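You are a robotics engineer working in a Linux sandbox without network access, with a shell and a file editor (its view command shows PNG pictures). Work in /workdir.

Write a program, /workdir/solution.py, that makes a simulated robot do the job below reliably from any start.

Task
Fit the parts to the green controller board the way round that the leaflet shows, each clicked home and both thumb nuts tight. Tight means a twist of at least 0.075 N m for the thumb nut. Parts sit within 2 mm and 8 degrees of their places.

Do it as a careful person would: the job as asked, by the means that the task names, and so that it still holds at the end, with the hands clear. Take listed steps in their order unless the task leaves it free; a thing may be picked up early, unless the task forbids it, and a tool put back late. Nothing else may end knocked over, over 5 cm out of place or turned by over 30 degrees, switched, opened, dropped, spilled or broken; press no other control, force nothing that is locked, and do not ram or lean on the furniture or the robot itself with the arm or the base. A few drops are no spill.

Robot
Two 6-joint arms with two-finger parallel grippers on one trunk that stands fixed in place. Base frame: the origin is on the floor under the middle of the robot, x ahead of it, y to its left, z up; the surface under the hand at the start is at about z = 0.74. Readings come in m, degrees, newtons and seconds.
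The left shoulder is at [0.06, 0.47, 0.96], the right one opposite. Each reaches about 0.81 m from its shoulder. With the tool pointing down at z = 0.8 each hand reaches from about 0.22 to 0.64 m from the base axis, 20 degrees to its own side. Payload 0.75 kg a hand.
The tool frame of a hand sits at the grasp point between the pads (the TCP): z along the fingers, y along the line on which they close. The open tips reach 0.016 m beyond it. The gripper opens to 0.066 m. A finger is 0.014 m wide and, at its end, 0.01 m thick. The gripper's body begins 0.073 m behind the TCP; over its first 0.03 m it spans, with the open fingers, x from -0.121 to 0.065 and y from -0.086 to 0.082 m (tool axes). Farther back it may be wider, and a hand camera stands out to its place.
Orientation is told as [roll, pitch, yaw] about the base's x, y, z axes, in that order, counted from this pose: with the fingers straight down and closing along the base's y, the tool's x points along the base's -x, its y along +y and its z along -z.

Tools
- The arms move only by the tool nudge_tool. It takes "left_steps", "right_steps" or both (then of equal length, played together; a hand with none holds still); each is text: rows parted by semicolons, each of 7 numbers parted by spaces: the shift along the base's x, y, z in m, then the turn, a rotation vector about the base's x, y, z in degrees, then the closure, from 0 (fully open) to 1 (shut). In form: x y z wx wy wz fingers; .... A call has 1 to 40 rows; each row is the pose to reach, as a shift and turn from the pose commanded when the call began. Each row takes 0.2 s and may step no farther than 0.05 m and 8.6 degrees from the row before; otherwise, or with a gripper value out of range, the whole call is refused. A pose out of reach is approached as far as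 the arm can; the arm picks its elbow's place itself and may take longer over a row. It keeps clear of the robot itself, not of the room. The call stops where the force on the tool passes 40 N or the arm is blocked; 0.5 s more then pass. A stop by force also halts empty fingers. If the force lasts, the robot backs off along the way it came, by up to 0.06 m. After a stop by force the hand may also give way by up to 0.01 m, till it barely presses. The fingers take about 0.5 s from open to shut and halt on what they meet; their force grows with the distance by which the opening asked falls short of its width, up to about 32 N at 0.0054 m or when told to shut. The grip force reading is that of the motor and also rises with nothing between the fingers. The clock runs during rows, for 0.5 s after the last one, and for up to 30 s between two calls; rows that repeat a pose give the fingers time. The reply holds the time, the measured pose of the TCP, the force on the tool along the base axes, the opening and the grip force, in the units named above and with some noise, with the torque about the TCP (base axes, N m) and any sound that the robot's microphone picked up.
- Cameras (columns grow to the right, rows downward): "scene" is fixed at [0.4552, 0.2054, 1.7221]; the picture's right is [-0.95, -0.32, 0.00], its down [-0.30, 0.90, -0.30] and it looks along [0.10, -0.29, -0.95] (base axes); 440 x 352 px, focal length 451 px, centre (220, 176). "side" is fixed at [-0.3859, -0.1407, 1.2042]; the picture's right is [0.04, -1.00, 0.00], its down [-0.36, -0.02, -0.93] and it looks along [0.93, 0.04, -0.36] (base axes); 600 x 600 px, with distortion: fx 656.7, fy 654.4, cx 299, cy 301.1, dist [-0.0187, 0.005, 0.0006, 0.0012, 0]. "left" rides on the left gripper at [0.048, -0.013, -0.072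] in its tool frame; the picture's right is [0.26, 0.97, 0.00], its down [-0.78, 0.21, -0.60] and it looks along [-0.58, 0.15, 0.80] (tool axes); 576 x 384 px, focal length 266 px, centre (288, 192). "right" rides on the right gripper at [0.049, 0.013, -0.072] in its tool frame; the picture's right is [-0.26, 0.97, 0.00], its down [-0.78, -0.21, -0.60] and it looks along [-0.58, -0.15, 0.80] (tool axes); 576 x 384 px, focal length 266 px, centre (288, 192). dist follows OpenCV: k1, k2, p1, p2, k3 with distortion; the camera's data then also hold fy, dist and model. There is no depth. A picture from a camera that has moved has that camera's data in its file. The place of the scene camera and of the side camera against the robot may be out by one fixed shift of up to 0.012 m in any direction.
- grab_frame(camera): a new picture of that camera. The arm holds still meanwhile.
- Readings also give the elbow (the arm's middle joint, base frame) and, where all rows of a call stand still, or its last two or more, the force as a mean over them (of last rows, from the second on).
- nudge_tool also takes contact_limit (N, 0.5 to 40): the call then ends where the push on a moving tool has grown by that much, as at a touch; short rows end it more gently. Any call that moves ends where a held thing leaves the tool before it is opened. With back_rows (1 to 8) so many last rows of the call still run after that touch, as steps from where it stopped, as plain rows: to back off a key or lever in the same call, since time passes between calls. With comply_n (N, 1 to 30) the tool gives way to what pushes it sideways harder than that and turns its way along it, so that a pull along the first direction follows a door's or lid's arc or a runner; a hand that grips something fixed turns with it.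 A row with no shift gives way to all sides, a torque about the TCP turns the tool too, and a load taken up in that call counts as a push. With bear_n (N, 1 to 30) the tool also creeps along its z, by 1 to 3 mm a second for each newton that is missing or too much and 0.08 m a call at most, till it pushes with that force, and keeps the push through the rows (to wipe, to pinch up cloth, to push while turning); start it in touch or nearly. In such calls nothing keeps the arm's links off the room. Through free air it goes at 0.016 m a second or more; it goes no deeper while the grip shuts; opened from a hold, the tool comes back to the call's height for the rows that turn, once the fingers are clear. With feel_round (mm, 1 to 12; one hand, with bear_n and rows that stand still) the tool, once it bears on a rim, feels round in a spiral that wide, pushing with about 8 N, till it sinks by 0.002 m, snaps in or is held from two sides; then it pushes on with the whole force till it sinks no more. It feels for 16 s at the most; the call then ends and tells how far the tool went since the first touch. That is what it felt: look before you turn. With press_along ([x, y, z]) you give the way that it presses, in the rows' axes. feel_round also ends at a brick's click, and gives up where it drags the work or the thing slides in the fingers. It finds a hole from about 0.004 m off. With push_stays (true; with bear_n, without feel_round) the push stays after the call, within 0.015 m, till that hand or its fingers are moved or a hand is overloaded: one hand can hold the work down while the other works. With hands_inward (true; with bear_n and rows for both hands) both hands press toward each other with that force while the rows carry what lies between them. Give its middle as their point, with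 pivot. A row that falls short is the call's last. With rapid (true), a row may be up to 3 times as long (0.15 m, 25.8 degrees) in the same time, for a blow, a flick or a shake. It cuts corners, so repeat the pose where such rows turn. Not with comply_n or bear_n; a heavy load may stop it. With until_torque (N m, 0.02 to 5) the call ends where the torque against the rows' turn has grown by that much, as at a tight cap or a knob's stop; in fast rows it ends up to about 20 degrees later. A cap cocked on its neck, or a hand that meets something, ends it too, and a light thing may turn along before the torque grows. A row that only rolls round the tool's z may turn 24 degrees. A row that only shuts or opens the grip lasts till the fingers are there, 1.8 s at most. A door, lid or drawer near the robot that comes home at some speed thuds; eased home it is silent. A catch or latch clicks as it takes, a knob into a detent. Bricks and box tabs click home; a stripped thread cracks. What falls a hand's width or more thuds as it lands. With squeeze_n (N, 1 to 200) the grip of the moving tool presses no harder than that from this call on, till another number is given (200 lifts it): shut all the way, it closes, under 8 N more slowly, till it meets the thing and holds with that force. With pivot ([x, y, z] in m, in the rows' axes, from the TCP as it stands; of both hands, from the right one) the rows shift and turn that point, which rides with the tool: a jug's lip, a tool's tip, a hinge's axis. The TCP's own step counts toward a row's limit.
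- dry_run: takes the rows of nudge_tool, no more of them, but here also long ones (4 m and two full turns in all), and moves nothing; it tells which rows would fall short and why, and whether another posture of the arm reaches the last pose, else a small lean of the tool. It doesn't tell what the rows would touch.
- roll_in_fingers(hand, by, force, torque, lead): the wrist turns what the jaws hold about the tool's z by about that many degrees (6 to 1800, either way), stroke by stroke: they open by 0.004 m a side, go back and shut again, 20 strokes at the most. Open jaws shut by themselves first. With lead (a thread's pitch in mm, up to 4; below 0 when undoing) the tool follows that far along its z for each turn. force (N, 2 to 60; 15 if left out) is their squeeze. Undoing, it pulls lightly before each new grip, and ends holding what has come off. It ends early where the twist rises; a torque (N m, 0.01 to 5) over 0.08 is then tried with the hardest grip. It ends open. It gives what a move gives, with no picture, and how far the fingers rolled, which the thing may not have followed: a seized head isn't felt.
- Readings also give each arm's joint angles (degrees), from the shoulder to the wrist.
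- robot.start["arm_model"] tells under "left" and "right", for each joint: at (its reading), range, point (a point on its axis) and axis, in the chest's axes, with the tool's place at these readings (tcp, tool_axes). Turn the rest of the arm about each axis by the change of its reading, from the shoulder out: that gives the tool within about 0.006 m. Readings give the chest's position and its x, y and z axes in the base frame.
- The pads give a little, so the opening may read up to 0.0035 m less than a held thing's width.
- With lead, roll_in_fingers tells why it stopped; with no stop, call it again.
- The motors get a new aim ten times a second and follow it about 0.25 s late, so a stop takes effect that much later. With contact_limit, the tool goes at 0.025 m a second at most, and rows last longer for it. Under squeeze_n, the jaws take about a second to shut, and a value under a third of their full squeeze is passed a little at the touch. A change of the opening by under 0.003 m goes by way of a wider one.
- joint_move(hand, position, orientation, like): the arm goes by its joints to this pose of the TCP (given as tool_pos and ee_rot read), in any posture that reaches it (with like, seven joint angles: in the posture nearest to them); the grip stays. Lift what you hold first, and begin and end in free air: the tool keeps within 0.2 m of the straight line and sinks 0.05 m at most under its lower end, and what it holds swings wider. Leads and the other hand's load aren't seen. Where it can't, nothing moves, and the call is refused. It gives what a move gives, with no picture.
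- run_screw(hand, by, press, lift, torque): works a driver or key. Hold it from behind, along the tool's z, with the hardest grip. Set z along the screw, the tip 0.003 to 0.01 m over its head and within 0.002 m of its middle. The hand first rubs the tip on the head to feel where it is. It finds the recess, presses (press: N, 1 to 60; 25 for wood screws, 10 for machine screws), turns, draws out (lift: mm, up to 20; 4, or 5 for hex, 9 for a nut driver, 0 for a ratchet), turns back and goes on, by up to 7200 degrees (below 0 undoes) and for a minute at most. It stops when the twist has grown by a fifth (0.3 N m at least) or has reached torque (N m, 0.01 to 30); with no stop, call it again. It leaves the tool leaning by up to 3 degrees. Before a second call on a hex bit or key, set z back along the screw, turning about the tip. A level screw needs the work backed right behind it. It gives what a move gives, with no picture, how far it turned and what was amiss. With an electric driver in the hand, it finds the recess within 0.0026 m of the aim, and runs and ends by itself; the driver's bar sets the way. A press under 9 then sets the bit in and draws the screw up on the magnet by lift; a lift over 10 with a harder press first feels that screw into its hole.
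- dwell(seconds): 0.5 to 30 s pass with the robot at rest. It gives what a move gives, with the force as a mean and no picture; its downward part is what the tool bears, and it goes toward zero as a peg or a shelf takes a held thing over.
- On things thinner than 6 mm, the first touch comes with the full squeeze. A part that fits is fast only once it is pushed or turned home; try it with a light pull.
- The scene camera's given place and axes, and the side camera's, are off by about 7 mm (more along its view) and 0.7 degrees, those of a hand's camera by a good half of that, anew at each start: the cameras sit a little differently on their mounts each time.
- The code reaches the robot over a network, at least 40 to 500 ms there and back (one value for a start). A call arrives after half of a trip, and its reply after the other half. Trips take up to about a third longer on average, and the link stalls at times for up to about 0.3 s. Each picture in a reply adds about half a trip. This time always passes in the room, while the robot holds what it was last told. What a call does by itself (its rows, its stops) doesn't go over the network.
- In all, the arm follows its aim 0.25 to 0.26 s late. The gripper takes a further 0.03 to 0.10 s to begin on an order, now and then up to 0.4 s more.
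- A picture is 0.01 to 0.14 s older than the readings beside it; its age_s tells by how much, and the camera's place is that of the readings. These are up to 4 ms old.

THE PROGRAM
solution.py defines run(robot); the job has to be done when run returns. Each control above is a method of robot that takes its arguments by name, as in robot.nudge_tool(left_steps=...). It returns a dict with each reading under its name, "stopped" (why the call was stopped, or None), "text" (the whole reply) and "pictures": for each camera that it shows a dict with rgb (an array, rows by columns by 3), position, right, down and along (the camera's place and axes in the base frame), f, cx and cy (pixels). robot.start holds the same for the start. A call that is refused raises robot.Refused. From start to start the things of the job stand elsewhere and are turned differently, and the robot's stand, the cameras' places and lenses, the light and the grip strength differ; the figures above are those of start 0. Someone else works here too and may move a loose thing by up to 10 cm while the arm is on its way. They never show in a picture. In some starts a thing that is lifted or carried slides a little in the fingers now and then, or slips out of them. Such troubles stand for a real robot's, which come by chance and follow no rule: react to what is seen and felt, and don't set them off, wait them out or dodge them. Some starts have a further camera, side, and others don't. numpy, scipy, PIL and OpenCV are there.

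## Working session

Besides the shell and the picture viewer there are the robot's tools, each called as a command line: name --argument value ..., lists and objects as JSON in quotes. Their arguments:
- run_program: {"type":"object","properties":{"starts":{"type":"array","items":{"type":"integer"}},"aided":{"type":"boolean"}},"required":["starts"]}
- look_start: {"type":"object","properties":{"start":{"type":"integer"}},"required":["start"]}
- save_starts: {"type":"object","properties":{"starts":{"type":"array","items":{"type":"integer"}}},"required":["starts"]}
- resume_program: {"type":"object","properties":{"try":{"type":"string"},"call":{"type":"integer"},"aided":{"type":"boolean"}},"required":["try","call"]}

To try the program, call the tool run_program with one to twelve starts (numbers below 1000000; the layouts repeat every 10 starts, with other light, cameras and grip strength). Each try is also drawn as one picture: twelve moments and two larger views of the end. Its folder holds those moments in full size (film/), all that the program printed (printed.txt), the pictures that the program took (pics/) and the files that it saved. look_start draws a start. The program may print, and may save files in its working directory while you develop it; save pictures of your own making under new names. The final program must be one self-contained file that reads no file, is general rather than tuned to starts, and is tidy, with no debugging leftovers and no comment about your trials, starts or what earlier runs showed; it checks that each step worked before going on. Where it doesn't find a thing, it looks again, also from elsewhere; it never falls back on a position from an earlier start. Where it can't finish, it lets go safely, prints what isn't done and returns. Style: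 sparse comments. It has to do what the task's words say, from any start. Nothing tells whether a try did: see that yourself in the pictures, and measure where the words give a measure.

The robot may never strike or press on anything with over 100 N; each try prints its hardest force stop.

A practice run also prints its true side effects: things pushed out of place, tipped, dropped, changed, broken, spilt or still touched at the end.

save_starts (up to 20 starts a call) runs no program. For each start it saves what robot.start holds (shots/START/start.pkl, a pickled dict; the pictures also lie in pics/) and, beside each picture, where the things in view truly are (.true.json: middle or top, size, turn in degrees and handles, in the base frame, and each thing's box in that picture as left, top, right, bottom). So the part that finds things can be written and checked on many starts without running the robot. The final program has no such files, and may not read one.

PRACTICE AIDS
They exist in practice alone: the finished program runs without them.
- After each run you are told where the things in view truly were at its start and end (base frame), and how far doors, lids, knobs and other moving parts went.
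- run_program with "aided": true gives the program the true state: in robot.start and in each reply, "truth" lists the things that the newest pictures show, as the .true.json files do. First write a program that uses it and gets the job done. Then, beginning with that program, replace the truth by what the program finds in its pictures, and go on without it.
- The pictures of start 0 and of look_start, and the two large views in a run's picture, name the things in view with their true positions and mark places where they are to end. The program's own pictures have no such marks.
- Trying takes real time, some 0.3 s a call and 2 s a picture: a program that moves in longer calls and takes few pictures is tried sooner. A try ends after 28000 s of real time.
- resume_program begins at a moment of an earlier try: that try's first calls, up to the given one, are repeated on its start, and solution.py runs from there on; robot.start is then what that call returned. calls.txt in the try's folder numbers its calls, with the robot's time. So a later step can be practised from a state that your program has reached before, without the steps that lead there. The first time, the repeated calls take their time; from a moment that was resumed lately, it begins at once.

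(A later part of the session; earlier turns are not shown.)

```bash
cd /workdir; cat src/board.py src/hand.py
```

```text
from match import *

# The board's frame: origin in the middle of its top, x to the right and y to the back, as on the leaflet.
TABLE, BOARD_TOP = 740.0, 762.0
OUTLINES = [(-84, 47, 24.6, 20.6), (-44, 47, 24.6, 20.6), (-4, 47, 24.6, 20.6), (42, 47, 35.65, 21.7),
            (88, 47, 35.65, 21.7), (-72, 2, 49.8, 23.65), (-16, 2, 27.6, 21.6), (62, -2, 83.6, 37.6)]
VIAS = np.array([pair.split(',') for pair in """
    -98.1,33.9 -97.8,-14.1 -97.7,-50.5 -96.8,20.9 -95.0,-37.9 -94.0,20.4 -88.1,-27.9 -85.9,-25.0
    -83.6,-13.9 -83.0,35.9 -74.0,17.0 -69.1,-45.7 -68.8,27.9 -68.8,37.5 -64.9,26.6 -64.7,-15.8
    -61.2,-41.8 -60.2,-47.5 -56.6,-41.1 -55.7,-36.6 -55.5,-50.8 -54.6,20.7 -54.3,-34.1 -54.1,-16.9
    -52.3,-48.0 -51.7,-56.1 -51.5,-14.5 -50.8,25.1 -50.5,24.0 -46.6,-15.4 -45.1,27.3 -44.5,19.6
    -43.2,-21.2 -36.8,25.5 -35.3,-23.4 -34.5,-14.4 -33.1,-3.4 -32.6,-28.0 -31.4,-7.8 -29.8,-35.7
    -26.5,-40.8 -26.1,24.1 -24.9,-49.7 -24.1,-36.4 -23.5,53.8 -20.8,-24.4 -20.2,-29.6 -20.2,14.7
    -20.0,-33.8 -17.9,-44.2 -17.0,-55.0 -14.3,30.7 -13.9,-53.3 -12.7,-19.7 -12.1,26.1 -11.7,-37.9
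    -9.7,-43.7 -9.1,16.3 -8.7,-32.9 -6.0,22.1 -2.6,14.3 -2.2,-23.8 -1.6,-25.9 1.0,-49.2 2.6,27.1
    4.1,-2.5 4.2,6.1 5.2,-13.5 7.3,-37.1 8.4,-22.7 8.4,34.2 9.8,-15.5 11.0,47.6 12.1,66.2 14.6,37.8
    14.8,-27.9 15.2,3.6 15.5,-15.8 16.8,-0.3 17.2,-17.3 18.0,13.4 18.3,-37.6 18.3,-19.6 18.9,-33.3
    19.7,-28.7 21.4,-35.2 22.9,18.2 24.6,-32.7 35.6,-37.6 36.5,-44.4 41.5,-48.5 45.9,26.3 53.5,-39.4
    55.7,-41.0 60.0,-29.2 60.1,29.6 61.1,63.2 61.4,48.2 62.8,33.7 64.3,-27.6 66.8,-21.7 66.9,65.9
    67.9,43.5 70.1,28.8 70.1,25.4 71.7,27.9 75.2,-32.2 81.5,-33.8 84.4,-34.2 86.1,-32.6 97.2,28.1
    99.7,-48.2
    """.split()], float)
CELL = 0.5
BOARD_GRID = np.dstack([*np.meshgrid(np.arange(-120, 120, CELL), np.arange(-80, 80, CELL)), np.zeros((320, 480))])


def board_print():
    x, y = BOARD_GRID[..., 0], BOARD_GRID[..., 1]
    marks = np.zeros(x.shape)
    for a, b, length, width in OUTLINES:
        off = np.maximum(np.abs(x - a) - length / 2, np.abs(y - b) - width / 2)
        marks += np.exp(-0.5 * (off / 0.45) ** 2)
    for a, b in VIAS:
        marks += np.exp(-0.5 * ((x - a) ** 2 + (y - b) ** 2) / 0.6 ** 2)
    return marks.clip(0, 1).astype(np.float32)


BOARD_PRINT = board_print()


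def laid_flat(view, camera, points, cell):
    """The picture's colours at a grid of points, with the table about white, and where they are in sight."""
    pixels = project(camera, points)
    spacing = np.maximum(*(norm(np.gradient(pixels, axis=axis), axis=2) for axis in (0, 1)))
    usable = view.shows(pixels) * (spacing < 8 * cell)
    image = view.image() / view.white
    soft = 0.4 * np.median(spacing[usable > 0]) if usable.any() else 1
    return sample(blur(image, max(soft, 0.3)), pixels) / (np.percentile(image, 75) + 1), usable


def greenness(rgb):
    return (rgb[..., 1] - 0.7 * rgb[..., 0] - 0.3 * rgb[..., 2]) / (rgb.mean(2) + 0.1)


def spot_board(view):
    """How well a green rectangle of the board's size shows, and its pose up to half a turn."""
    camera = view.camera
    ahead = camera[:2, 2] / max(-camera[2, 2], 0.7) * 0.5 * (camera[2, 3] - BOARD_TOP)
    points = level_grid(480, 4) + np.r_[camera[:2, 3] + ahead, BOARD_TOP]
    rgb, usable = laid_flat(view, camera, points, 4)
    green = np.float32(np.clip(greenness(rgb) / 0.1 - 2, -1, 1) * usable)
    best = (-1, None)
    for yaw in range(0, 180, 3):
        x, y, _ = np.abs(level_grid(160, 4) @ rz(yaw)).transpose(2, 0, 1)
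        off = np.maximum(x - 110, y - 68)
        wanted = np.where(off < 0, 1, -1.5 * (off < 22))
        _, score, _, (j, i) = cv2.minMaxLoc(cv2.filter2D(green, -1, wanted / np.abs(wanted).sum(),
                                                         borderType=cv2.BORDER_CONSTANT))
        if score > best[0]:
            best = (score, pose(rz(yaw), points[i, j]))
    return best


def bright_marks(view, camera):
    """The picture laid onto the board's plane, reduced to its small bright marks."""
    pixels = project(camera, BOARD_GRID)
    flat = sample(view.image(), pixels, cv2.BORDER_CONSTANT)
    ground = cv2.morphologyEx(flat, cv2.MORPH_OPEN, np.ones((9, 9)))
    marks = (flat - ground)[..., 0] / (blur(ground[..., 1], 4) + 20)
    clear = cv2.erode(view.shows(pixels), np.ones((5, 5)))
    return marks / np.sqrt(1 + marks ** 2) * clear


def match_patches(view, camera, half, reach, soft):
    """Board points, the pixels where they show, and how firmly in each direction."""
    seen, wanted = blur(bright_marks(view, camera), soft), blur(BOARD_PRINT, soft)
    seen = np.pad(seen, reach)
    points, found, firmness = [], [], []
    for row in np.linspace(half + 20, 300 - half, 280 // half - 1).astype(int):
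        for col in np.linspace(half + 20, 460 - half, 440 // half - 1).astype(int):
            patch = wanted[row - half:row + half, col - half:col + half]
            around = seen[row - half:row + half + 2 * reach, col - half:col + half + 2 * reach]
            if patch.sum() < 15 or around.max() < 0.05:
                continue
            score = cv2.matchTemplate(around, patch, cv2.TM_CCOEFF_NORMED)
            _, best, _, (j, i) = cv2.minMaxLoc(score[1:-1, 1:-1])
            s = score[i:i + 3, j:j + 3]
            if best < 0.45 or best < s.max() - 0.01:
                continue
            slope = np.array([s[1, 2] - s[1, 0], s[2, 1] - s[0, 1]]) / 2
            mixed = (s[0, 2] + s[2, 0] - s[0, 0] - s[2, 2]) / 4
            curve, axes = np.linalg.eigh([[2 * best - s[1, 0] - s[1, 2], mixed],
                                          [mixed, 2 * best - s[0, 1] - s[2, 1]]])
            curve = curve.clip(0)
            shift = np.array([j, i]) + 1 - reach + (axes @ (slope @ axes / (curve + 0.002))).clip(-1, 1)
            weight = patch / patch.sum()
            middle = np.tensordot(weight, BOARD_GRID[row - half:row + half, col - half:col + half], 2)
            points.append(middle[:2])
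            found.append(middle + np.r_[shift * CELL, 0])
            firmness.append((axes * np.sqrt(curve * 8) * best ** 2 * soft ** 0.5).T)
    if len(points) < 5:
        return None
    return np.array(points), project(camera, found), np.array(firmness)


def mark_errors(camera, marks):
    points, pixels, firmness = marks
    return np.einsum('nij,nj->ni', firmness, on_level(camera, pixels, 0)[:, :2] - points)


def fit_camera(camera, marks, doubt, noise):
    spread = np.array([1, 1, 1, 0.3, 0.3, 0.3]) * doubt
    x = np.zeros(6)
    for scale in (4 * noise, noise, noise):
        weights = 1 / np.hypot(1, norm(mark_errors(camera @ twist(x), marks), axis=1, keepdims=True) / scale)
        x = least_squares(lambda x: np.r_[(mark_errors(camera @ twist(x), marks) * weights / noise).ravel(),
                                          x / spread], x, method='lm', x_scale=1.0).x
    return camera @ twist(x)


def register(view, board, doubt):
    """The camera's pose in the board's frame and the marks that fix it, or None."""
    camera = inv(board) @ view.camera
    stages = [(50, 24, 2.5), (36, 10, 1.5), (24, 5, 0.8), (24, 3, 0.6)]
    for half, reach, soft in stages[0 if doubt > 5 else 1 if doubt > 1.5 else 2:]:
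        marks = match_patches(view, camera, half, reach, soft)
        if marks is None:
            return None
        camera = fit_camera(camera, marks, doubt, 0.25 * soft)
    good = norm(mark_errors(camera, marks), axis=1) < 0.25
    if good.sum() < max(8, 0.6 * len(good)):
        return None
    return camera, tuple(part[good] for part in marks)


def finger_lines(mount, width):
    """Pixels along the outlines of the open fingers, with their outward normals."""
    pixels, normals = [], []
    for sign in (1, -1):
        near, far = np.array([8.18, sign * width / 2, 15.56]), np.array([-1.52, sign * width / 2, 15.56])
        back, rising = near + (0, sign * 2.24, 0), np.array([0.2, sign * 0.44, -1])
        inner = np.array([-0.36, sign * 0.1, -1])
        for a, b, outward, count in ((back + 2 * rising, back + 26 * rising, sign, 14),
                                     (0.75 * near + 0.25 * far, 0.25 * near + 0.75 * far, -sign, 4),
                                     (far + 3 * inner, far + 50 * inner, -sign, 24)):
            pixels.append(project(mount, np.linspace(a, b, count)))
            normals.append(np.tile(outward * across(pixels[-1][-1] - pixels[-1][0]), (count, 1)))
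    return np.vstack(pixels), np.vstack(normals)


def remount(side, x):
    return pose(rotation(x[3:]) @ MOUNT[side][:3, :3], MOUNT[side][:3, 3] + x[:3])


def find_fingers(hand, views):
    """Find where the camera sits on its mount from the outlines of the open fingers."""
    greys = [view.image().mean(2) for view in views]
    width = np.mean([view.width for view in views])
    brightest = np.log(blur(np.max(greys, 0), 1.5) + 15)

    def contrast(shift, gap):
        pixels, normals = finger_lines(shifted(MOUNT[hand.side], shift), width)
        return (sample(brightest, pixels + gap * normals) - sample(brightest, pixels - gap * normals)).mean()

    shift = np.zeros(3)
    for step, count in ((2.5, 4), (1.0, 2)):
        trials = shift + step * (np.indices([2 * count + 1] * 3).reshape(3, -1).T - count)
        shift = max(trials, key=lambda trial: contrast(trial, 2 * step))
    hand.mount_shift = np.r_[shift, 0, 0, 0]
    for reach in (7, 5):
        pixels, normals = finger_lines(hand.mount, width)
        t = np.arange(-reach, reach + 0.1, 0.5)
        profile = np.array([sample(grey, pixels[:, None] + normals[:, None] * t[:, None]) for grey in greys])
        dark, light = profile[..., :3].mean(-1), profile[..., -3:].mean(-1)
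        share = ((profile - dark[..., None]) / (light - dark + 1e-6)[..., None]).clip(0, 1)
        offsets = np.ma.array(-0.5 * (share - 0.5).sum(-1),
                              mask=(light < 2 * dark + 20) | (profile[..., -6:].std(-1) > 0.1 * light))
        offsets = np.ma.median(offsets, 0)
        hand.outline = (width, pixels + normals * offsets.filled(0)[:, None], ~np.ma.getmaskarray(offsets))
        calibrate(hand)
    return hand.outline[2].sum() > 40 and np.median(np.abs(finger_errors(hand, hand.mount))) < 0.5


def finger_errors(hand, mount):
    width, found, good = hand.outline
    pixels, normals = finger_lines(mount, width)
    return ((found - pixels) * normals).sum(1)[good]


def calibrate(hand, board=None, move_board=False):
    """Fit the joints' zero errors and the camera's mount to all that the hand has seen."""
    def placed(x):
        return shifted(board, x[12:15]) @ pose(rz(x[15]))

    def errors(x):
        mount = remount(hand.side, x[6:12])
        parts = [finger_errors(hand, mount) / 0.6, x[:6] / (0.1 if move_board else 1, 0.5, 0.5, 3, 3, 3),
                 x[6:12] / (4, 4, 4, 0.25, 0.25, 0.25)]
        for joints, marks in hand.sightings:
            camera = inv(placed(x)) @ forward(hand.side, joints + x[:6]) @ mount
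            parts.append(mark_errors(camera, marks).ravel() * 20 / np.sqrt(len(marks[0]) + 10))
        if move_board:
            return np.concatenate(parts + [x[12:] / 100, [(placed(x)[2, 3] - BOARD_TOP) / 0.2]])
        return np.concatenate(parts + [x[12:] * 1000])

    x = least_squares(errors, np.r_[hand.offsets, hand.mount_shift, np.zeros(4)], loss='soft_l1', max_nfev=40,
                      x_scale='jac').x
    hand.offsets, hand.mount_shift = x[:6], x[6:12]
    return placed(x) if move_board else board
from board import *

OPEN = 66.0
JOINT_RANGE = np.array([[-120, -60, 22, -85, 14, -170], [120, 69, 160, 85, 122, 170]])
STIFFNESS = np.array([3, 6, 6, 1, 3, 0.5])  # N m a degree


class Setback(Exception):
    """A step did not work as planned."""


class Hand:
    """One arm with its gripper and camera. Poses are true ones, unless called command or reading."""

    def __init__(self, robot, side):
        self.robot, self.side, self.reply = robot, side, robot.start
        self.offsets, self.mount_shift, self.sightings = np.zeros(6), np.zeros(6), []
        self.closure, self.way, self.load, self.snapped = 0.0, np.ones(6), None, False
        self.take_stock()

    def take_stock(self):
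        self.command, self.aim = self.reading, self.joints

    @property
    def reading(self):
        turn = Rotation.from_euler('xyz', self.reply[self.side + '_ee_rot'], degrees=True).as_matrix()
        return pose(turn @ DOWN, np.array(self.reply[self.side + '_tool_pos']) * 1000)

    @property
    def joints(self):
        return inverse(self.side, self.reading)

    @property
    def tool(self):
        return self.pose_at(self.joints)

    @property
    def mount(self):
        return remount(self.side, self.mount_shift)

    @property
    def width(self):
        return self.reply[self.side + '_gripper_width'] * 1000

    @property
    def force(self):
        return np.array(self.reply.get(self.side + '_mean force', self.reply[self.side + '_force']))

    def call(self, control, **arguments):
        """Use a control, and keep track of whether a part was last heard to snap in or to pop out."""
        try:
            self.reply = getattr(self.robot, control)(**arguments)
        except self.robot.Refused as refusal:
            raise Setback(refusal) from None
        for line in re.findall('^heard.*', self.reply['text'], re.MULTILINE):
            for sound in re.findall('snap|click|pop', line):
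                self.snapped = sound != 'pop'

    def pose_at(self, q):
        return forward(self.side, q + self.offsets)

    def solve(self, T):
        return inverse(self.side, T) - self.offsets

    def reaches(self, T):
        q = self.solve(T)
        return ((q > JOINT_RANGE[0]) & (q < JOINT_RANGE[1])).all(-1)

    def outward(self, point):
        d = (point - SHOULDER[self.side]) * (1, 1, 0)
        return d / norm(d)

    def lead(self, q):
        """How far each joint's command must lead it to overcome friction on the way to q."""
        self.way = np.where(np.abs(q - self.aim) > (0.05, 0.02, 0.3, 0.1, 0.05, 0.1), np.sign(q - self.aim), self.way)
        self.aim = q
        span = norm((forward(self.side, q)[:3, 3] - SHOULDER[self.side])[:2])
        return np.where(self.way > 0, (0.12, -0.25, 0.1, 0.15, 0.15, 0.15),
                        (-0.12, -min(0.3 + 0.0045 * span, 2.9), -0.65, -0.15, -0.2, -0.15))

    def rows(self, commands):
        return [np.r_[(T - self.command)[:3, 3] / 1000, rotvec(T @ inv(self.command)), self.closure] for T in commands]

    def steps(self, rows):
        return {self.side + '_steps': ';'.join(' '.join('%.6f' % v for v in row) for row in rows)}

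    def passes(self, aims):
        """Whether the robot would go through these joint aims without meeting its own frame."""
        way = [q for a, b in zip([self.aim] + aims, aims) for q in np.linspace(a, b, 40 // len(aims) + 1)[1:]]
        rows = self.rows([forward(self.side, q) for q in way])
        for before, row in zip(rows, rows[1:]):
            if norm(row[3:6] - before[3:6]) > 180:
                row[3:6] *= 1 - 360 / norm(row[3:6])
        return not re.search('body|no clear posture', self.robot.dry_run(**self.steps(rows))['text'])

    def send(self, commands, **options):
        for first in range(0, len(commands), 40):
            batch = commands[first:first + 40]
            self.call('nudge_tool', **self.steps(self.rows(batch)), **options)
            self.command = batch[-1]
            if self.reply['stopped'] or 'out of reach' in self.reply['text']:
                reason = self.reply['stopped'] or 'out of reach'
                self.jump(self.joints)
                raise Setback('the arm stopped short: %s' % reason)

    def jump(self, q):
        """Go by the robot's own joint move, which also tells exactly where the command is."""
        command = forward(self.side, q)
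        angles = Rotation.from_matrix(command[:3, :3] @ DOWN).as_euler('xyz', degrees=True)
        self.take_stock()
        self.call('joint_move', hand=self.side, position=list(command[:3, 3] / 1000), orientation=list(angles))
        self.take_stock()
        if self.reply['stopped']:
            raise Setback('the arm stopped short: %s' % self.reply['stopped'])
        self.command = command

    def sweep(self, aims, hold=0, **options):
        """Turn the joints through the aims."""
        commands, a = [], inverse(self.side, self.command)
        for q in aims:
            b = q + self.lead(q)
            fine = [forward(self.side, joints) for joints in np.linspace(a, b, 11)]
            steps = np.array([untwist(inv(A) @ B) for A, B in zip(fine, fine[1:])])
            count = int(10 * max(norm(steps[:, :3], axis=1).max() / 42, norm(steps[:, 3:], axis=1).max() / 8)) + 1
            commands += [forward(self.side, joints) for joints in np.linspace(a, b, count + 1)[1:]]
            a = b
        self.send(commands + commands[-1:] * hold, **options)

    def straight(self, A, B, pace=15):
        """Joint aims along the straight way from pose A to pose B."""
        shift, turn = (B - A)[:3, 3], rotvec(B @ inv(A))
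        count = int(max(norm(shift) / pace, norm(turn) / 6)) + 1
        shares = np.r_[[0.1 / count] if norm(shift) > 8 else [], np.arange(1, count + 1) / count]
        return [self.solve(pose(rotation(turn * s) @ A[:3, :3], A[:3, 3] + shift * s)) for s in shares]

    def line(self, T, pace=15, **options):
        self.sweep(self.straight(self.pose_at(self.aim), T, pace), **options)

    def rise(self, height):
        self.line(lifted(self.pose_at(self.aim), height))

    def glide(self, T, gain=0.0, push=0.0):
        """Go on to T with the lead that the joints have now, and push down with push newtons more.

        The waist and elbow stick in a descent, so the other joints make up the tool's error, by gain.
        """
        J, free, trim = jacobian(self.side, self.aim)[:3], [1, 3, 4], np.zeros(6)
        error = (self.pose_at(self.aim) - self.tool)[:3, 3]
        trim[free] = np.linalg.solve(J[:, free].T @ J[:, free] + 0.3 * np.eye(3), J[:, free].T @ error)
        trim = gain * trim.clip(-1.5, 1.5) - np.degrees(J[2]) / 1000 * push / STIFFNESS
        start, q = inverse(self.side, self.command), self.solve(T)
        change, self.aim = q - self.aim + trim, q
        self.send([forward(self.side, start + share * change) for share in (0.5, 1, 1)])

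    def descend(self, T, tolerance=1.1, tries=3):
        """Come down on T in steady strokes, each joint's friction taken up first; returns what is missing."""
        for again in range(tries):
            if again:
                self.line(lifted(T, 30))
            self.sweep([self.solve(lifted(T, height)) + (0, 0, -bend, 0, bend, 0)
                        for height, bend in ((37, 2), (31, 0.5), (23, 0))], hold=1)
            for height, gain in ((14, 1), (6, 0.6), (0, 0.5)):
                self.glide(lifted(T, height), gain)
            error = (T - self.tool)[:3, 3]
            if norm(error * (1, 1, 0.5)) < tolerance:
                break
        return error

    def rest(self):
        """Move the command to the middle of the joints' friction, so that the arm stops creeping."""
        q = self.joints
        sag = (0, 0.0023 * norm((self.tool[:3, 3] - SHOULDER[self.side])[:2]), 0.28, 0, 0, 0)
        self.send([forward(self.side, a) for a in np.linspace(inverse(self.side, self.command), q - sag, 4)[1:]])
        self.aim = q

    def spin(self, angle, **options):
        """Roll the wrist alone to this angle."""
        start = inverse(self.side, self.command)
        rolls = np.linspace(start[5], angle, int(abs(angle - start[5]) / 22) + 2)[1:]
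        for batch in np.array_split(rolls, int(abs(angle - start[5]) / 165) + 1):
            self.send([forward(self.side, np.r_[start[:5], roll]) for roll in batch], **options)
        self.aim = np.r_[self.aim[:5], angle]

    def meets_twist(self, angle, torque):
        """Roll the wrist towards this angle; true if it is stopped by that torque."""
        try:
            self.spin(angle, until_torque=torque)
        except Setback as stop:
            if 'torque' not in str(stop):
                raise
            return True
        return False

    def grip(self, width, **options):
        self.closure = float(np.clip(1 - width / OPEN, 0, 1))
        self.send([self.command] * 3, **options)

    def look(self):
        return View(self, self.robot.grab_frame(camera=self.side)['pictures'][self.side], self.width)
```

```bash
cd /workdir; cat src/scene.py src/survey.py
```

```text
from hand import *

CARRY, HIGH, BENCH = 845.0, 1060.0, 445.0
LEAFLET_LEAN = rotation((-27, 0, 0))
BEAM = (pose(), (-200, -600, TABLE), (155, 600, 912))
BODY = np.vstack([box_skin(*corners, step) for *corners, step in (
    ((-23, -79, -100), (23, 79, -73), 14), ((-121, -38, -130), (65, 38, -73), 14),
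    ((40, -23, -70), (58, 23, -62), 16), ((-35, -35, -240), (35, 35, -140), 35))])


@lru_cache(1000)
def finger_points(width):
    ends = np.array([finger(sign, width, 88)[0].reshape(2, 4, 3) for sign in (1, -1)])
    return np.linspace(ends[:, 0], ends[:, 1], 18).reshape(-1, 3)


def near_beam(T):
    return (apply(T, np.vstack([BODY, finger_points(OPEN)])) - BEAM[2])[:, [0, 2]].max(1).min() < 45


class Part:
    def __init__(self, name, T, score=0.0, share=1.0):
        self.name, self.shape, self.T, self.score, self.share = name, SHAPES[name], T, score, share
        self.home, self.tries, self.turned = False, 0, 0

    @property
    def box(self):
        return self.T, self.shape.low, self.shape.high

    @property
    def fallen(self):
        return tilt(self.T) > 1 or self.T[2, 3] > TABLE + 8

    def distance(self, point):
        return self.shape.distance(apply(inv(self.T), [point]))[0]

    @property
    def centre(self):
        return apply(self.T, self.shape.centre)


class Scene:
    """What is known of the room, and moves that keep clear of it."""

    def __init__(self, robot):
        self.hands = [Hand(robot, side) for side in ('left', 'right')]
        self.board = self.leaflet = self.active = None
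        self.loose, self.placed, self.ground, self.seen = [], {}, [], 0
        self.trying, self.failures, self.doubts, self.dropped = pose(), [], [], set()

    @property
    def fitted(self):
        return list(self.placed.values())

    def boxes(self, skip=None):
        boxes = [(pose(), (-2000, -2000, 0), (2000, 2000, TABLE)), BEAM]
        if self.board is not None:
            boxes += [(self.board, (-120, -78, -30), (120, 78, -18)), (self.board, (-110, -68, -30), (110, 68, 2))]
            boxes += [(self.board, (x - 3, y - 3, 0), (x + 3, y + 3, 19)) for x, y in ((29, -2), (95, -2), (78, -48))]
            boxes.append(self.leaflet)
        return boxes + [part.box for part in self.loose + self.fitted if part is not skip]

    def gauge(self, skip=None, table=True):
        """A function that tells how far some points keep from everything but skip."""
        frames, lows, highs = (np.array(column, float) for column in zip(*self.boxes(skip)[0 if table else 1:]))
        frames = inv(frames)
        turns = frames[:, :3, :3].transpose(1, 0, 2).reshape(-1, 3)
        origins = (frames[:, :3, 3] - (lows + highs) / 2).T[..., None]
        halves = (highs - lows).T[..., None] / 2

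        def gap(points):
            off = np.abs((turns @ points.T).reshape(3, len(frames), -1) + origins) - halves
            return (np.sqrt((off.clip(0) ** 2).sum(0)) + off.max(0).clip(None, 0)).min()
        return gap

    def raised(self, hand, T, z):
        U = lifted(T, max(0, z - T[2, 3]))
        for _ in range(60):
            if hand.reaches(U):
                break
            U = shifted(U, -4 * hand.outward(U[:3, 3]))
        return hand.solve(U)

    def tucked(self, hand, T, z):
        out = hand.outward(T[:3, 3])
        return hand.solve(tool_pose(SHOULDER[hand.side] * (1, 1, 0) + 330 * out + (0, 0, z), heading(out)))

    def route(self, hand, T):
        """Joint aims that take the hand, and what it holds, to T over everything."""
        A, gap = hand.pose_at(hand.aim), self.gauge()
        points = np.vstack([BODY, finger_points(hand.width)])
        if hand.load:
            points = np.vstack([points, apply(hand.load.T, box_skin(*hand.load.box[1:], 12))])
        ends = [hand.aim, hand.solve(T)]
        room = min(12, *(gap(apply(hand.pose_at(q), points)) - 2 for q in ends))
        low = [[]] if min(A[2, 3], T[2, 3]) > CARRY - 5 or np.abs(ends[1] - ends[0])[:5].max() < 4 else []
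        over = [[self.raised(hand, U, z) for U in (A, T)] for z in (CARRY, 870, 930, HIGH)]
        around = [[over[1][0], self.tucked(hand, A, z), self.tucked(hand, T, z), over[1][1]] for z in (950, HIGH)]
        for between in low + over + around:
            way = [ends[0], *between, ends[1]]
            poses = [hand.pose_at(q) for a, b in zip(way, way[1:]) for q in np.linspace(a, b, int(max(abs(b - a)) / 3) + 2)]
            if all(gap(apply(U, points)) > room for U in poses):
                if not any(map(near_beam, poses)) or hand.passes(way[1:]):
                    return way[1:]
        raise Setback('no clear way')

    def travel(self, hand, T):
        if self.active not in (None, hand):
            self.park(self.active)
        self.active, self.trying = hand, T
        way = self.route(hand, T)
        if hand.tool[2, 3] < CARRY - 10 and len(way) > 1:
            hand.line(hand.pose_at(way.pop(0)))
        last = way.pop() if T[2, 3] < CARRY - 10 and len(way) > 1 else None
        eased = [a + share * (b - a) for a, b in zip([hand.aim] + way, way) for share in (0.04, 1)]
        hand.sweep(eased, hold=2 if last is None else 0)
        if last is not None:
            hand.line(T, hold=2)

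    def lift(self, hand):
        if hand.tool[2, 3] < CARRY - 10:
            hand.line(hand.pose_at(self.raised(hand, hand.tool, CARRY)))

    def perch(self, hand, turn=30, span=220, lean=0):
        """A pose high over everything, with the arm turned inward."""
        yaw = turn if hand.side == 'right' else -turn
        return tool_pose(SHOULDER[hand.side] * (1, 1, 0) + rz(yaw) @ (span, 0, HIGH), yaw, lean)

    def room(self, gap, T, points):
        """How far the points of a tool at T keep from things and from the sides of the bench."""
        points = apply(T, points)
        if self.board is None:
            return gap(points)
        return min(gap(points), BENCH - np.abs(apply(inv(self.board), points)[:, 0]).max())

    def allowed(self, hand, T):
        """Whether the robot will come down on a pose; close to its own frame it has to be asked."""
        return not near_beam(T) or hand.passes([self.raised(hand, shifted(T, (-6, 0, 0)), z) for z in (HIGH, 930, CARRY, 0)])

    def wariness(self, T):
        """The cost of trying again at a pose where something has gone wrong."""
        return sum(4 * np.exp(-(norm(rotvec(T @ inv(U))) / 20) ** 2) for U in self.failures if norm((T - U)[:2, 3]) < 40)

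    def park(self, hand):
        self.active = hand
        self.travel(hand, self.perch(hand))
        self.active = None

    def viewpoint(self, hand, point, distance, spins=range(-150, 151, 30), leans=range(-15, 46, 15), slant=11, floor=0):
        """A pose from which the hand's camera sees the point at about this slant, clear of the fingers, or None."""
        choices = []
        for lean, spin, aside, stretch in product(leans, spins, (14, 24), (1, 1.2, 1.5, 1.9)):
            R = tool_pose((0, 0, 0), heading(hand.outward(point)), lean)[:3, :3] @ rz(spin)
            sight = ry(-aside)[:, 2]
            T = pose(R, point - R @ (hand.mount[:3, 3] + distance * stretch * sight))
            off = abs(np.degrees(np.arccos(-(R @ sight)[2])) - slant)
            cost = stretch + (max(0, off - 11) / 25) ** 2 + np.abs(hand.solve(T) - hand.aim).max() / 400
            T = lifted(T, max(0, floor - T[2, 3]))
            choices.append((cost + abs(lean) / 200 + self.wariness(T), T))
        gap, points = self.gauge(), np.vstack([BODY, finger_points(OPEN)])
        for _, T in sorted(choices, key=lambda choice: choice[0]):
            sight = np.linspace(point + (0, 0, 40), (T @ hand.mount)[:3, 3], 12)[2:]
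            if hand.reaches(T) and self.room(gap, T, points) > 16 and gap(sight) > 14 and self.allowed(hand, T):
                return T
        return None

    def look_at(self, hand, point, distance, **choices):
        T = self.viewpoint(hand, point, distance, **choices)
        if T is None:
            return None
        self.travel(hand, T)
        return hand.look()
from scene import *

FIELD = level_grid(400, 2)[45:265]
# Inward turns and leans of a hand that looks for the board.
SCANS = [((30, 10), (45, -10), (60, 10)), ((60, -10), (45, 10), (30, -10)), ((35, 30), (55, 30), (75, 10))]


def leaflet_frame(offset, yaw):
    return pose(rz(yaw) @ LEAFLET_LEAN, (0, offset, TABLE - BOARD_TOP))


def find_leaflet(views, board):
    """The leaflet as a box: the leaning plane behind the board on which the pictures agree best."""
    def texture(view):
        logs, clear = np.log(view.image().mean(2) + 10), np.float32(cv2.erode(view.clear, np.ones((9, 9))))
        detail = blur(logs, 1.5) - blur(logs * clear, 7) / (blur(clear, 7) + 1e-6)
        return np.tanh(detail * 5) * clear

    textures = [(inv(board) @ view.camera, texture(view)) for view in views]
    u, v = np.meshgrid(np.arange(-420, 421, 6.0), np.arange(46, 280, 6.0))
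    sheet = np.dstack([u, 0 * u, v])

    def agreement(plane):
        points = apply(leaflet_frame(*plane), sheet)
        seen = np.array([sample(image, project(camera, points), cv2.BORDER_CONSTANT) for camera, image in textures])
        return (seen.sum(0) ** 2 - (seen ** 2).sum(0)).sum() / ((seen ** 2).sum() + 10)

    plane = max(product(range(60, 220, 6), range(-28, 29, 4)), key=agreement)
    for step in (2, 0.7):
        plane = max(plane + step * level_grid(2, 1)[..., :2].reshape(-1, 2) * (1, 0.5), key=agreement)
    frame = board @ leaflet_frame(*plane)
    flats = [laid_flat(view, view.camera, apply(frame, sheet), 2) for view in views]
    green = sum((greenness(rgb) > 0.15) * usable for rgb, usable in flats) / (sum(usable for _, usable in flats) + 0.5)
    printed = u[0, (green > 0.5).sum(0) >= 4]
    if agreement(plane) < 0.3 or len(printed) < 15:
        return None
    first, last = printed[0] - 30, printed[-1] + 30
    return frame, (min(first, last - 440), 0, 0), (max(last, first + 440), 100, 300)


def thingness(view, points):
    """How much each point of the table looks like a small thing, and how well it is seen."""
    rgb, usable = laid_flat(view, view.camera, points, 0.4)
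    usable = cv2.erode(usable, np.ones((3, 3)))
    tint, edges = np.dsplit(features(np.float32(rgb)) * usable[..., None], 2)
    plain = cv2.medianBlur(np.uint8(norm(tint, axis=2) * 255 + (1 - usable) * 40), 31) < 60
    colour = norm(blur(tint, 2) - blur(tint, 10), axis=2)
    corners = blur(norm(edges, axis=2), 3.5) - norm(blur(edges, 3.5), axis=2)
    return (0.5 * colour + corners) * plain, blur(usable, 4) ** 3


def best_views(views, point, count):
    def worth(view):
        share = view.shows(project(view.camera, point + level_grid(20, 10))).mean()
        return share ** 3 / max(norm(view.camera[:3, 3] - point), 120)

    views = sorted(views, key=worth, reverse=True)[:count]
    return [view for view in views if worth(view) >= 0.4 * worth(views[0])]


def upright(names):
    return [(name, pose(None, (0, 0, TABLE))) for name in names]


def lying(names):
    return [(name, rest) for name in names for rest in attitudes(SHAPES[name], TABLE) if tilt(rest) > 1]


def identify(point, views, kinds):
    """The part that best explains what the views show at a point, or None. Kinds are names with poses."""
    views = best_views(views, point, 3)
    patches, guesses = [Patch(view, view.camera, point, 75, 1.5) for view in views[:2]], []
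    for name, rest in kinds:
        shape = SHAPES[name]
        T = shifted(rest, (point - apply(rest, shape.centre)) * (1, 1, 0))
        trials = best_turn(shape, T, patches, level_grid(4 + 0.6 * shape.radius, 1.5), (0, 0, 1),
                           turns(shape, T, min(36, 800 / shape.radius)))
        guesses.append((name, max(trials, key=score_of)))
    guesses.sort(key=lambda guess: -guess[1].score)
    patches, found = [Patch(view, view.camera, point, 75, 0.8) for view in views], []
    for name, guess in guesses[:3]:
        shape = SHAPES[name]
        if guess.share > 0.1 and guess.score > 0.5 * guesses[0][1].score:
            for angle in turns(shape, guess.T, 90 if shape.radius < 18 else 180):
                T = turned(guess.T, apply(guess.T, shape.centre), (0, 0, angle))
                found.append(Part(name, *refine(shape, T, patches, level_grid(4, 0.4), steps=(14, 7))))
    best = max(found, key=score_of, default=None)
    return best if best and best.share > 0.38 and best.score > 0.12 * best.shape.radius ** 2 else None


def spot_on_board(name, board, views):
    """The part, in any attitude, if the views show it lying on the board."""
    shape, matches = SHAPES[name], []
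    rests = attitudes(shape, BOARD_TOP + 3)
    for point in apply(board, [(x, y, 10) for x in (-74, 0, 74) for y in (-34, 34)]):
        patches = [Patch(view, view.camera, point, 55 + shape.radius, 1.1) for view in best_views(views, point, 2)]
        matches.append(max(rough_matches(shape, point, patches, rests, 39), key=score_of))
    parts = [identify(apply(match.T, shape.centre), views, [(name, rest) for rest in rests])
             for match in sorted(matches, key=score_of)[-3:]]
    parts = [part for part in parts if part and part.score > 0.25 * shape.radius ** 2
             and (np.abs(apply(inv(board), part.centre)[:2]) < (112, 70)).all()]
    return max(parts, key=score_of, default=None)


class Surveyor(Scene):
    def wake(self):
        """Lift both hands clear of the table."""
        for hand in self.hands * 4:
            if norm((hand.tool - self.perch(hand))[:3, 3]) > 40:
                try:
                    hand.jump(hand.solve(self.perch(hand)))
                except Setback:
                    pass
        for hand in self.hands:
            hand.grip(OPEN)

    def scan(self, hand, turn, lean):
        self.travel(hand, self.perch(hand, turn, 350, lean))
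        return hand.look()

    def find_board(self):
        views, unknown = {hand: [] for hand in self.hands}, self.hands
        for ways in SCANS:
            spots = []
            for hand in self.hands:
                views[hand] += [self.scan(hand, *way) for way in ways]
                spots += [spot_board(view) for view in views[hand][-len(ways):]]
            unknown = [hand for hand in unknown if not find_fingers(hand, views[hand])]
            if unknown and ways is SCANS[0]:
                continue
            for _, board in sorted(spots, key=lambda spot: -spot[0])[:4]:
                hand = min(self.hands, key=lambda hand: norm(board[:3, 3] - SHOULDER[hand.side]))
                try:
                    self.study_board(hand, board, views[hand])
                    self.main, self.helper = hand, self.hands[1 - self.hands.index(hand)]
                    return
                except Setback:
                    self.board, hand.sightings, hand.offsets = None, [], np.zeros(6)
        raise Setback('the board was not found')

    def study_board(self, hand, guess, views):
        """Find the board and the leaflet exactly, and with them the arm's errors."""
        far = self.look_at(hand, guess[:3, 3], 330, floor=HIGH, spins=(0,), leans=(0, -10, 10, 20))
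        score, board = spot_board(far) if far else (0, None)
        if score < 0.5:
            raise Setback('no board is there')
        if board[:2, 1] @ board[:2, 3] < 0:
            board = board @ pose(rz(180))
        self.board, self.leaflet = board, (board @ leaflet_frame(20, 0), (-450, 0, 0), (450, 100, 300))
        view = self.look_at(hand, apply(board, (0, -10, 0)), 215) or far
        score, seen = spot_board(view)
        for turn in (0, 180):
            found = register(view, seen @ pose(rz(turn)), 12)
            if found:
                break
        else:
            raise Setback('the print on the board was not made out')
        hand.sightings = [(view.joints, found[1])]
        self.board = calibrate(hand, seen @ pose(rz(turn)), True)
        self.leaflet = (self.board @ leaflet_frame(55, 0), (-450, 0, 0), (450, 100, 300))
        views = views + [far, view]
        back = heading(self.board[:3, 1])
        for x, y, distance, yaw, lean in ((50, 0, 200, 0, 0), (-30, 0, 220, 10, 10), (70, -20, 150, -60, 0),
                                          (-50, -10, 160, 40, 25), (40, -30, 150, 90, -12), (0, -20, 140, -20, 10)):
            point = apply(self.board, (x, y, 0))
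            spin = wrap(heading(hand.outward(point)) - back - yaw)
            view = self.look_at(hand, point, distance, spins=(spin, spin / 2), leans=(lean, lean + 12, lean + 25))
            found = view and register(view, self.board, 8 if len(hand.sightings) < 3 else 4)
            if found:
                views.append(view)
                hand.sightings.append((view.joints, found[1]))
                self.board = calibrate(hand, self.board, True)
        if len(hand.sightings) < 4:
            raise Setback('the board was seen from too few sides')
        self.leaflet = find_leaflet(views, self.board) or self.leaflet

    def field(self):
        return apply(self.board, FIELD) * (1, 1, 0) + (0, 0, TABLE + 12)

    def observe(self, views, names=SHAPES, faintest=0.2):
        """Bring the list of loose parts up to date with what the views show of the table."""
        points, kinds = self.field(), upright(names) + lying(sorted(self.dropped.intersection(names)))
        views = [view.without([BEAM, self.leaflet]) for view in views]
        board = [(self.board, (-118, -76, -22), (118, 76, -19)), (self.board, (-110, -68, -3), (110, 68, 3))]
        board += [part.box for part in self.fitted]
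        marks, covers = np.array([thingness(view.without(board), points) for view in views]).swapaxes(0, 1)
        marks, cover = (marks * covers).sum(0) / (covers.sum(0) + 0.3), covers.sum(0)
        self.seen += cover
        peaks = ndimage.maximum_filter(marks, 13)
        for part in list(self.loose):
            cell = np.unravel_index(norm(points - part.centre, axis=2).argmin(), cover.shape)
            if cover[cell] > 0.9 and peaks[cell] < 0.06:
                self.lose(part)
        spots = (marks == peaks) & (marks > faintest)
        for point in points[spots][np.argsort(-marks[spots])]:
            if all(part.distance(point) > 12 for part in self.loose):
                part = identify(point, views, kinds)
                if part and all(other.distance(part.centre) > 3 for other in self.loose):
                    self.loose.append(part)
                    if part.share > 0.55 and part.score > 0.3 * part.shape.radius ** 2:
                        self.ground.append(part.centre[:2])

    def lose(self, part):
        self.loose = [other for other in self.loose if other is not part]
        self.seen = np.minimum(self.seen, norm(self.field() - part.centre, axis=2) / 100 - 1.3)

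    def doubt(self, part):
        """Forget a part that a closer look did not bear out, and be wary of finding it there again."""
        self.doubts.append(part)
        self.lose(part)

    def doubted(self, part):
        return sum(other.name == part.name and norm(other.centre - part.centre) < 15 for other in self.doubts)

    def look_round(self, aims, spins=range(-150, 151, 30)):
        views = []
        for point in aims:
            for hand in sorted(self.hands, key=lambda hand: hand is not self.main):
                view = hand.sightings and self.look_at(hand, point, 240, spins=spins)
                if view:
                    views.append(view)
                    break
        return views

    def survey(self):
        aims = [(200, -10), (190, -170), (0, -130), (0, -230), (-190, -170), (-190, -10)]
        self.observe(self.look_round([apply(self.board, (x, y, -10)) for x, y in aims]))

    def search_board(self, name):
        """Look whether a part has come to lie on the board."""
        views = [self.look_at(self.main, apply(self.board, (x, 0, 0)), 170) for x in (-75, 0, 75)]
        known = [self.leaflet] + [part.box for part in self.fitted + self.loose]
        part = any(views) and spot_on_board(name, self.board, [view.without(known) for view in views if view])
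        if part:
            part.score = np.inf
            self.loose.append(part)

    def seek(self, name):
        """Look over the least known parts of the table until parts of this kind turn up; returns them."""
        points, views = self.field(), []
        x, y = FIELD[..., 0], FIELD[..., 1]
        behind = apply(inv(self.leaflet[0]), points)[..., 1] > -15
        likely = (np.abs(x) < 360) & (y > -280) & (points[..., 0] > 175) & ~(behind & (y > 60))
        likely &= np.maximum(np.abs(x) - 122, np.abs(y) - 80) > 0
        for attempt in range(24):
            parts = [part for part in self.loose if part.name == name and self.doubted(part) <= 1 + attempt // 6]
            if parts:
                return [part for part in parts if part.score >= 0.4 * max(map(score_of, parts))]
            if attempt % 7 == 6:
                self.dropped.add(name)
                self.search_board(name)
                continue
            need = blur(np.float32(likely * np.exp(-1.5 * self.seen)), 25)
            aim = points[np.unravel_index((need * likely).argmax(), need.shape)]
            spins = [(spin + 90 * attempt + 180) % 360 - 180 for spin in (-30, 0, 30)]
            fresh = self.look_round([aim], spins) or self.look_round([aim])
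            self.seen = self.seen + 0.7 * (norm(points - aim, axis=2) < 60)
            if fresh:
                views = views[-1:] + fresh
                self.observe(views)
                self.observe(views, [name], 0.08)
        raise Setback('no %s was found' % name)
```

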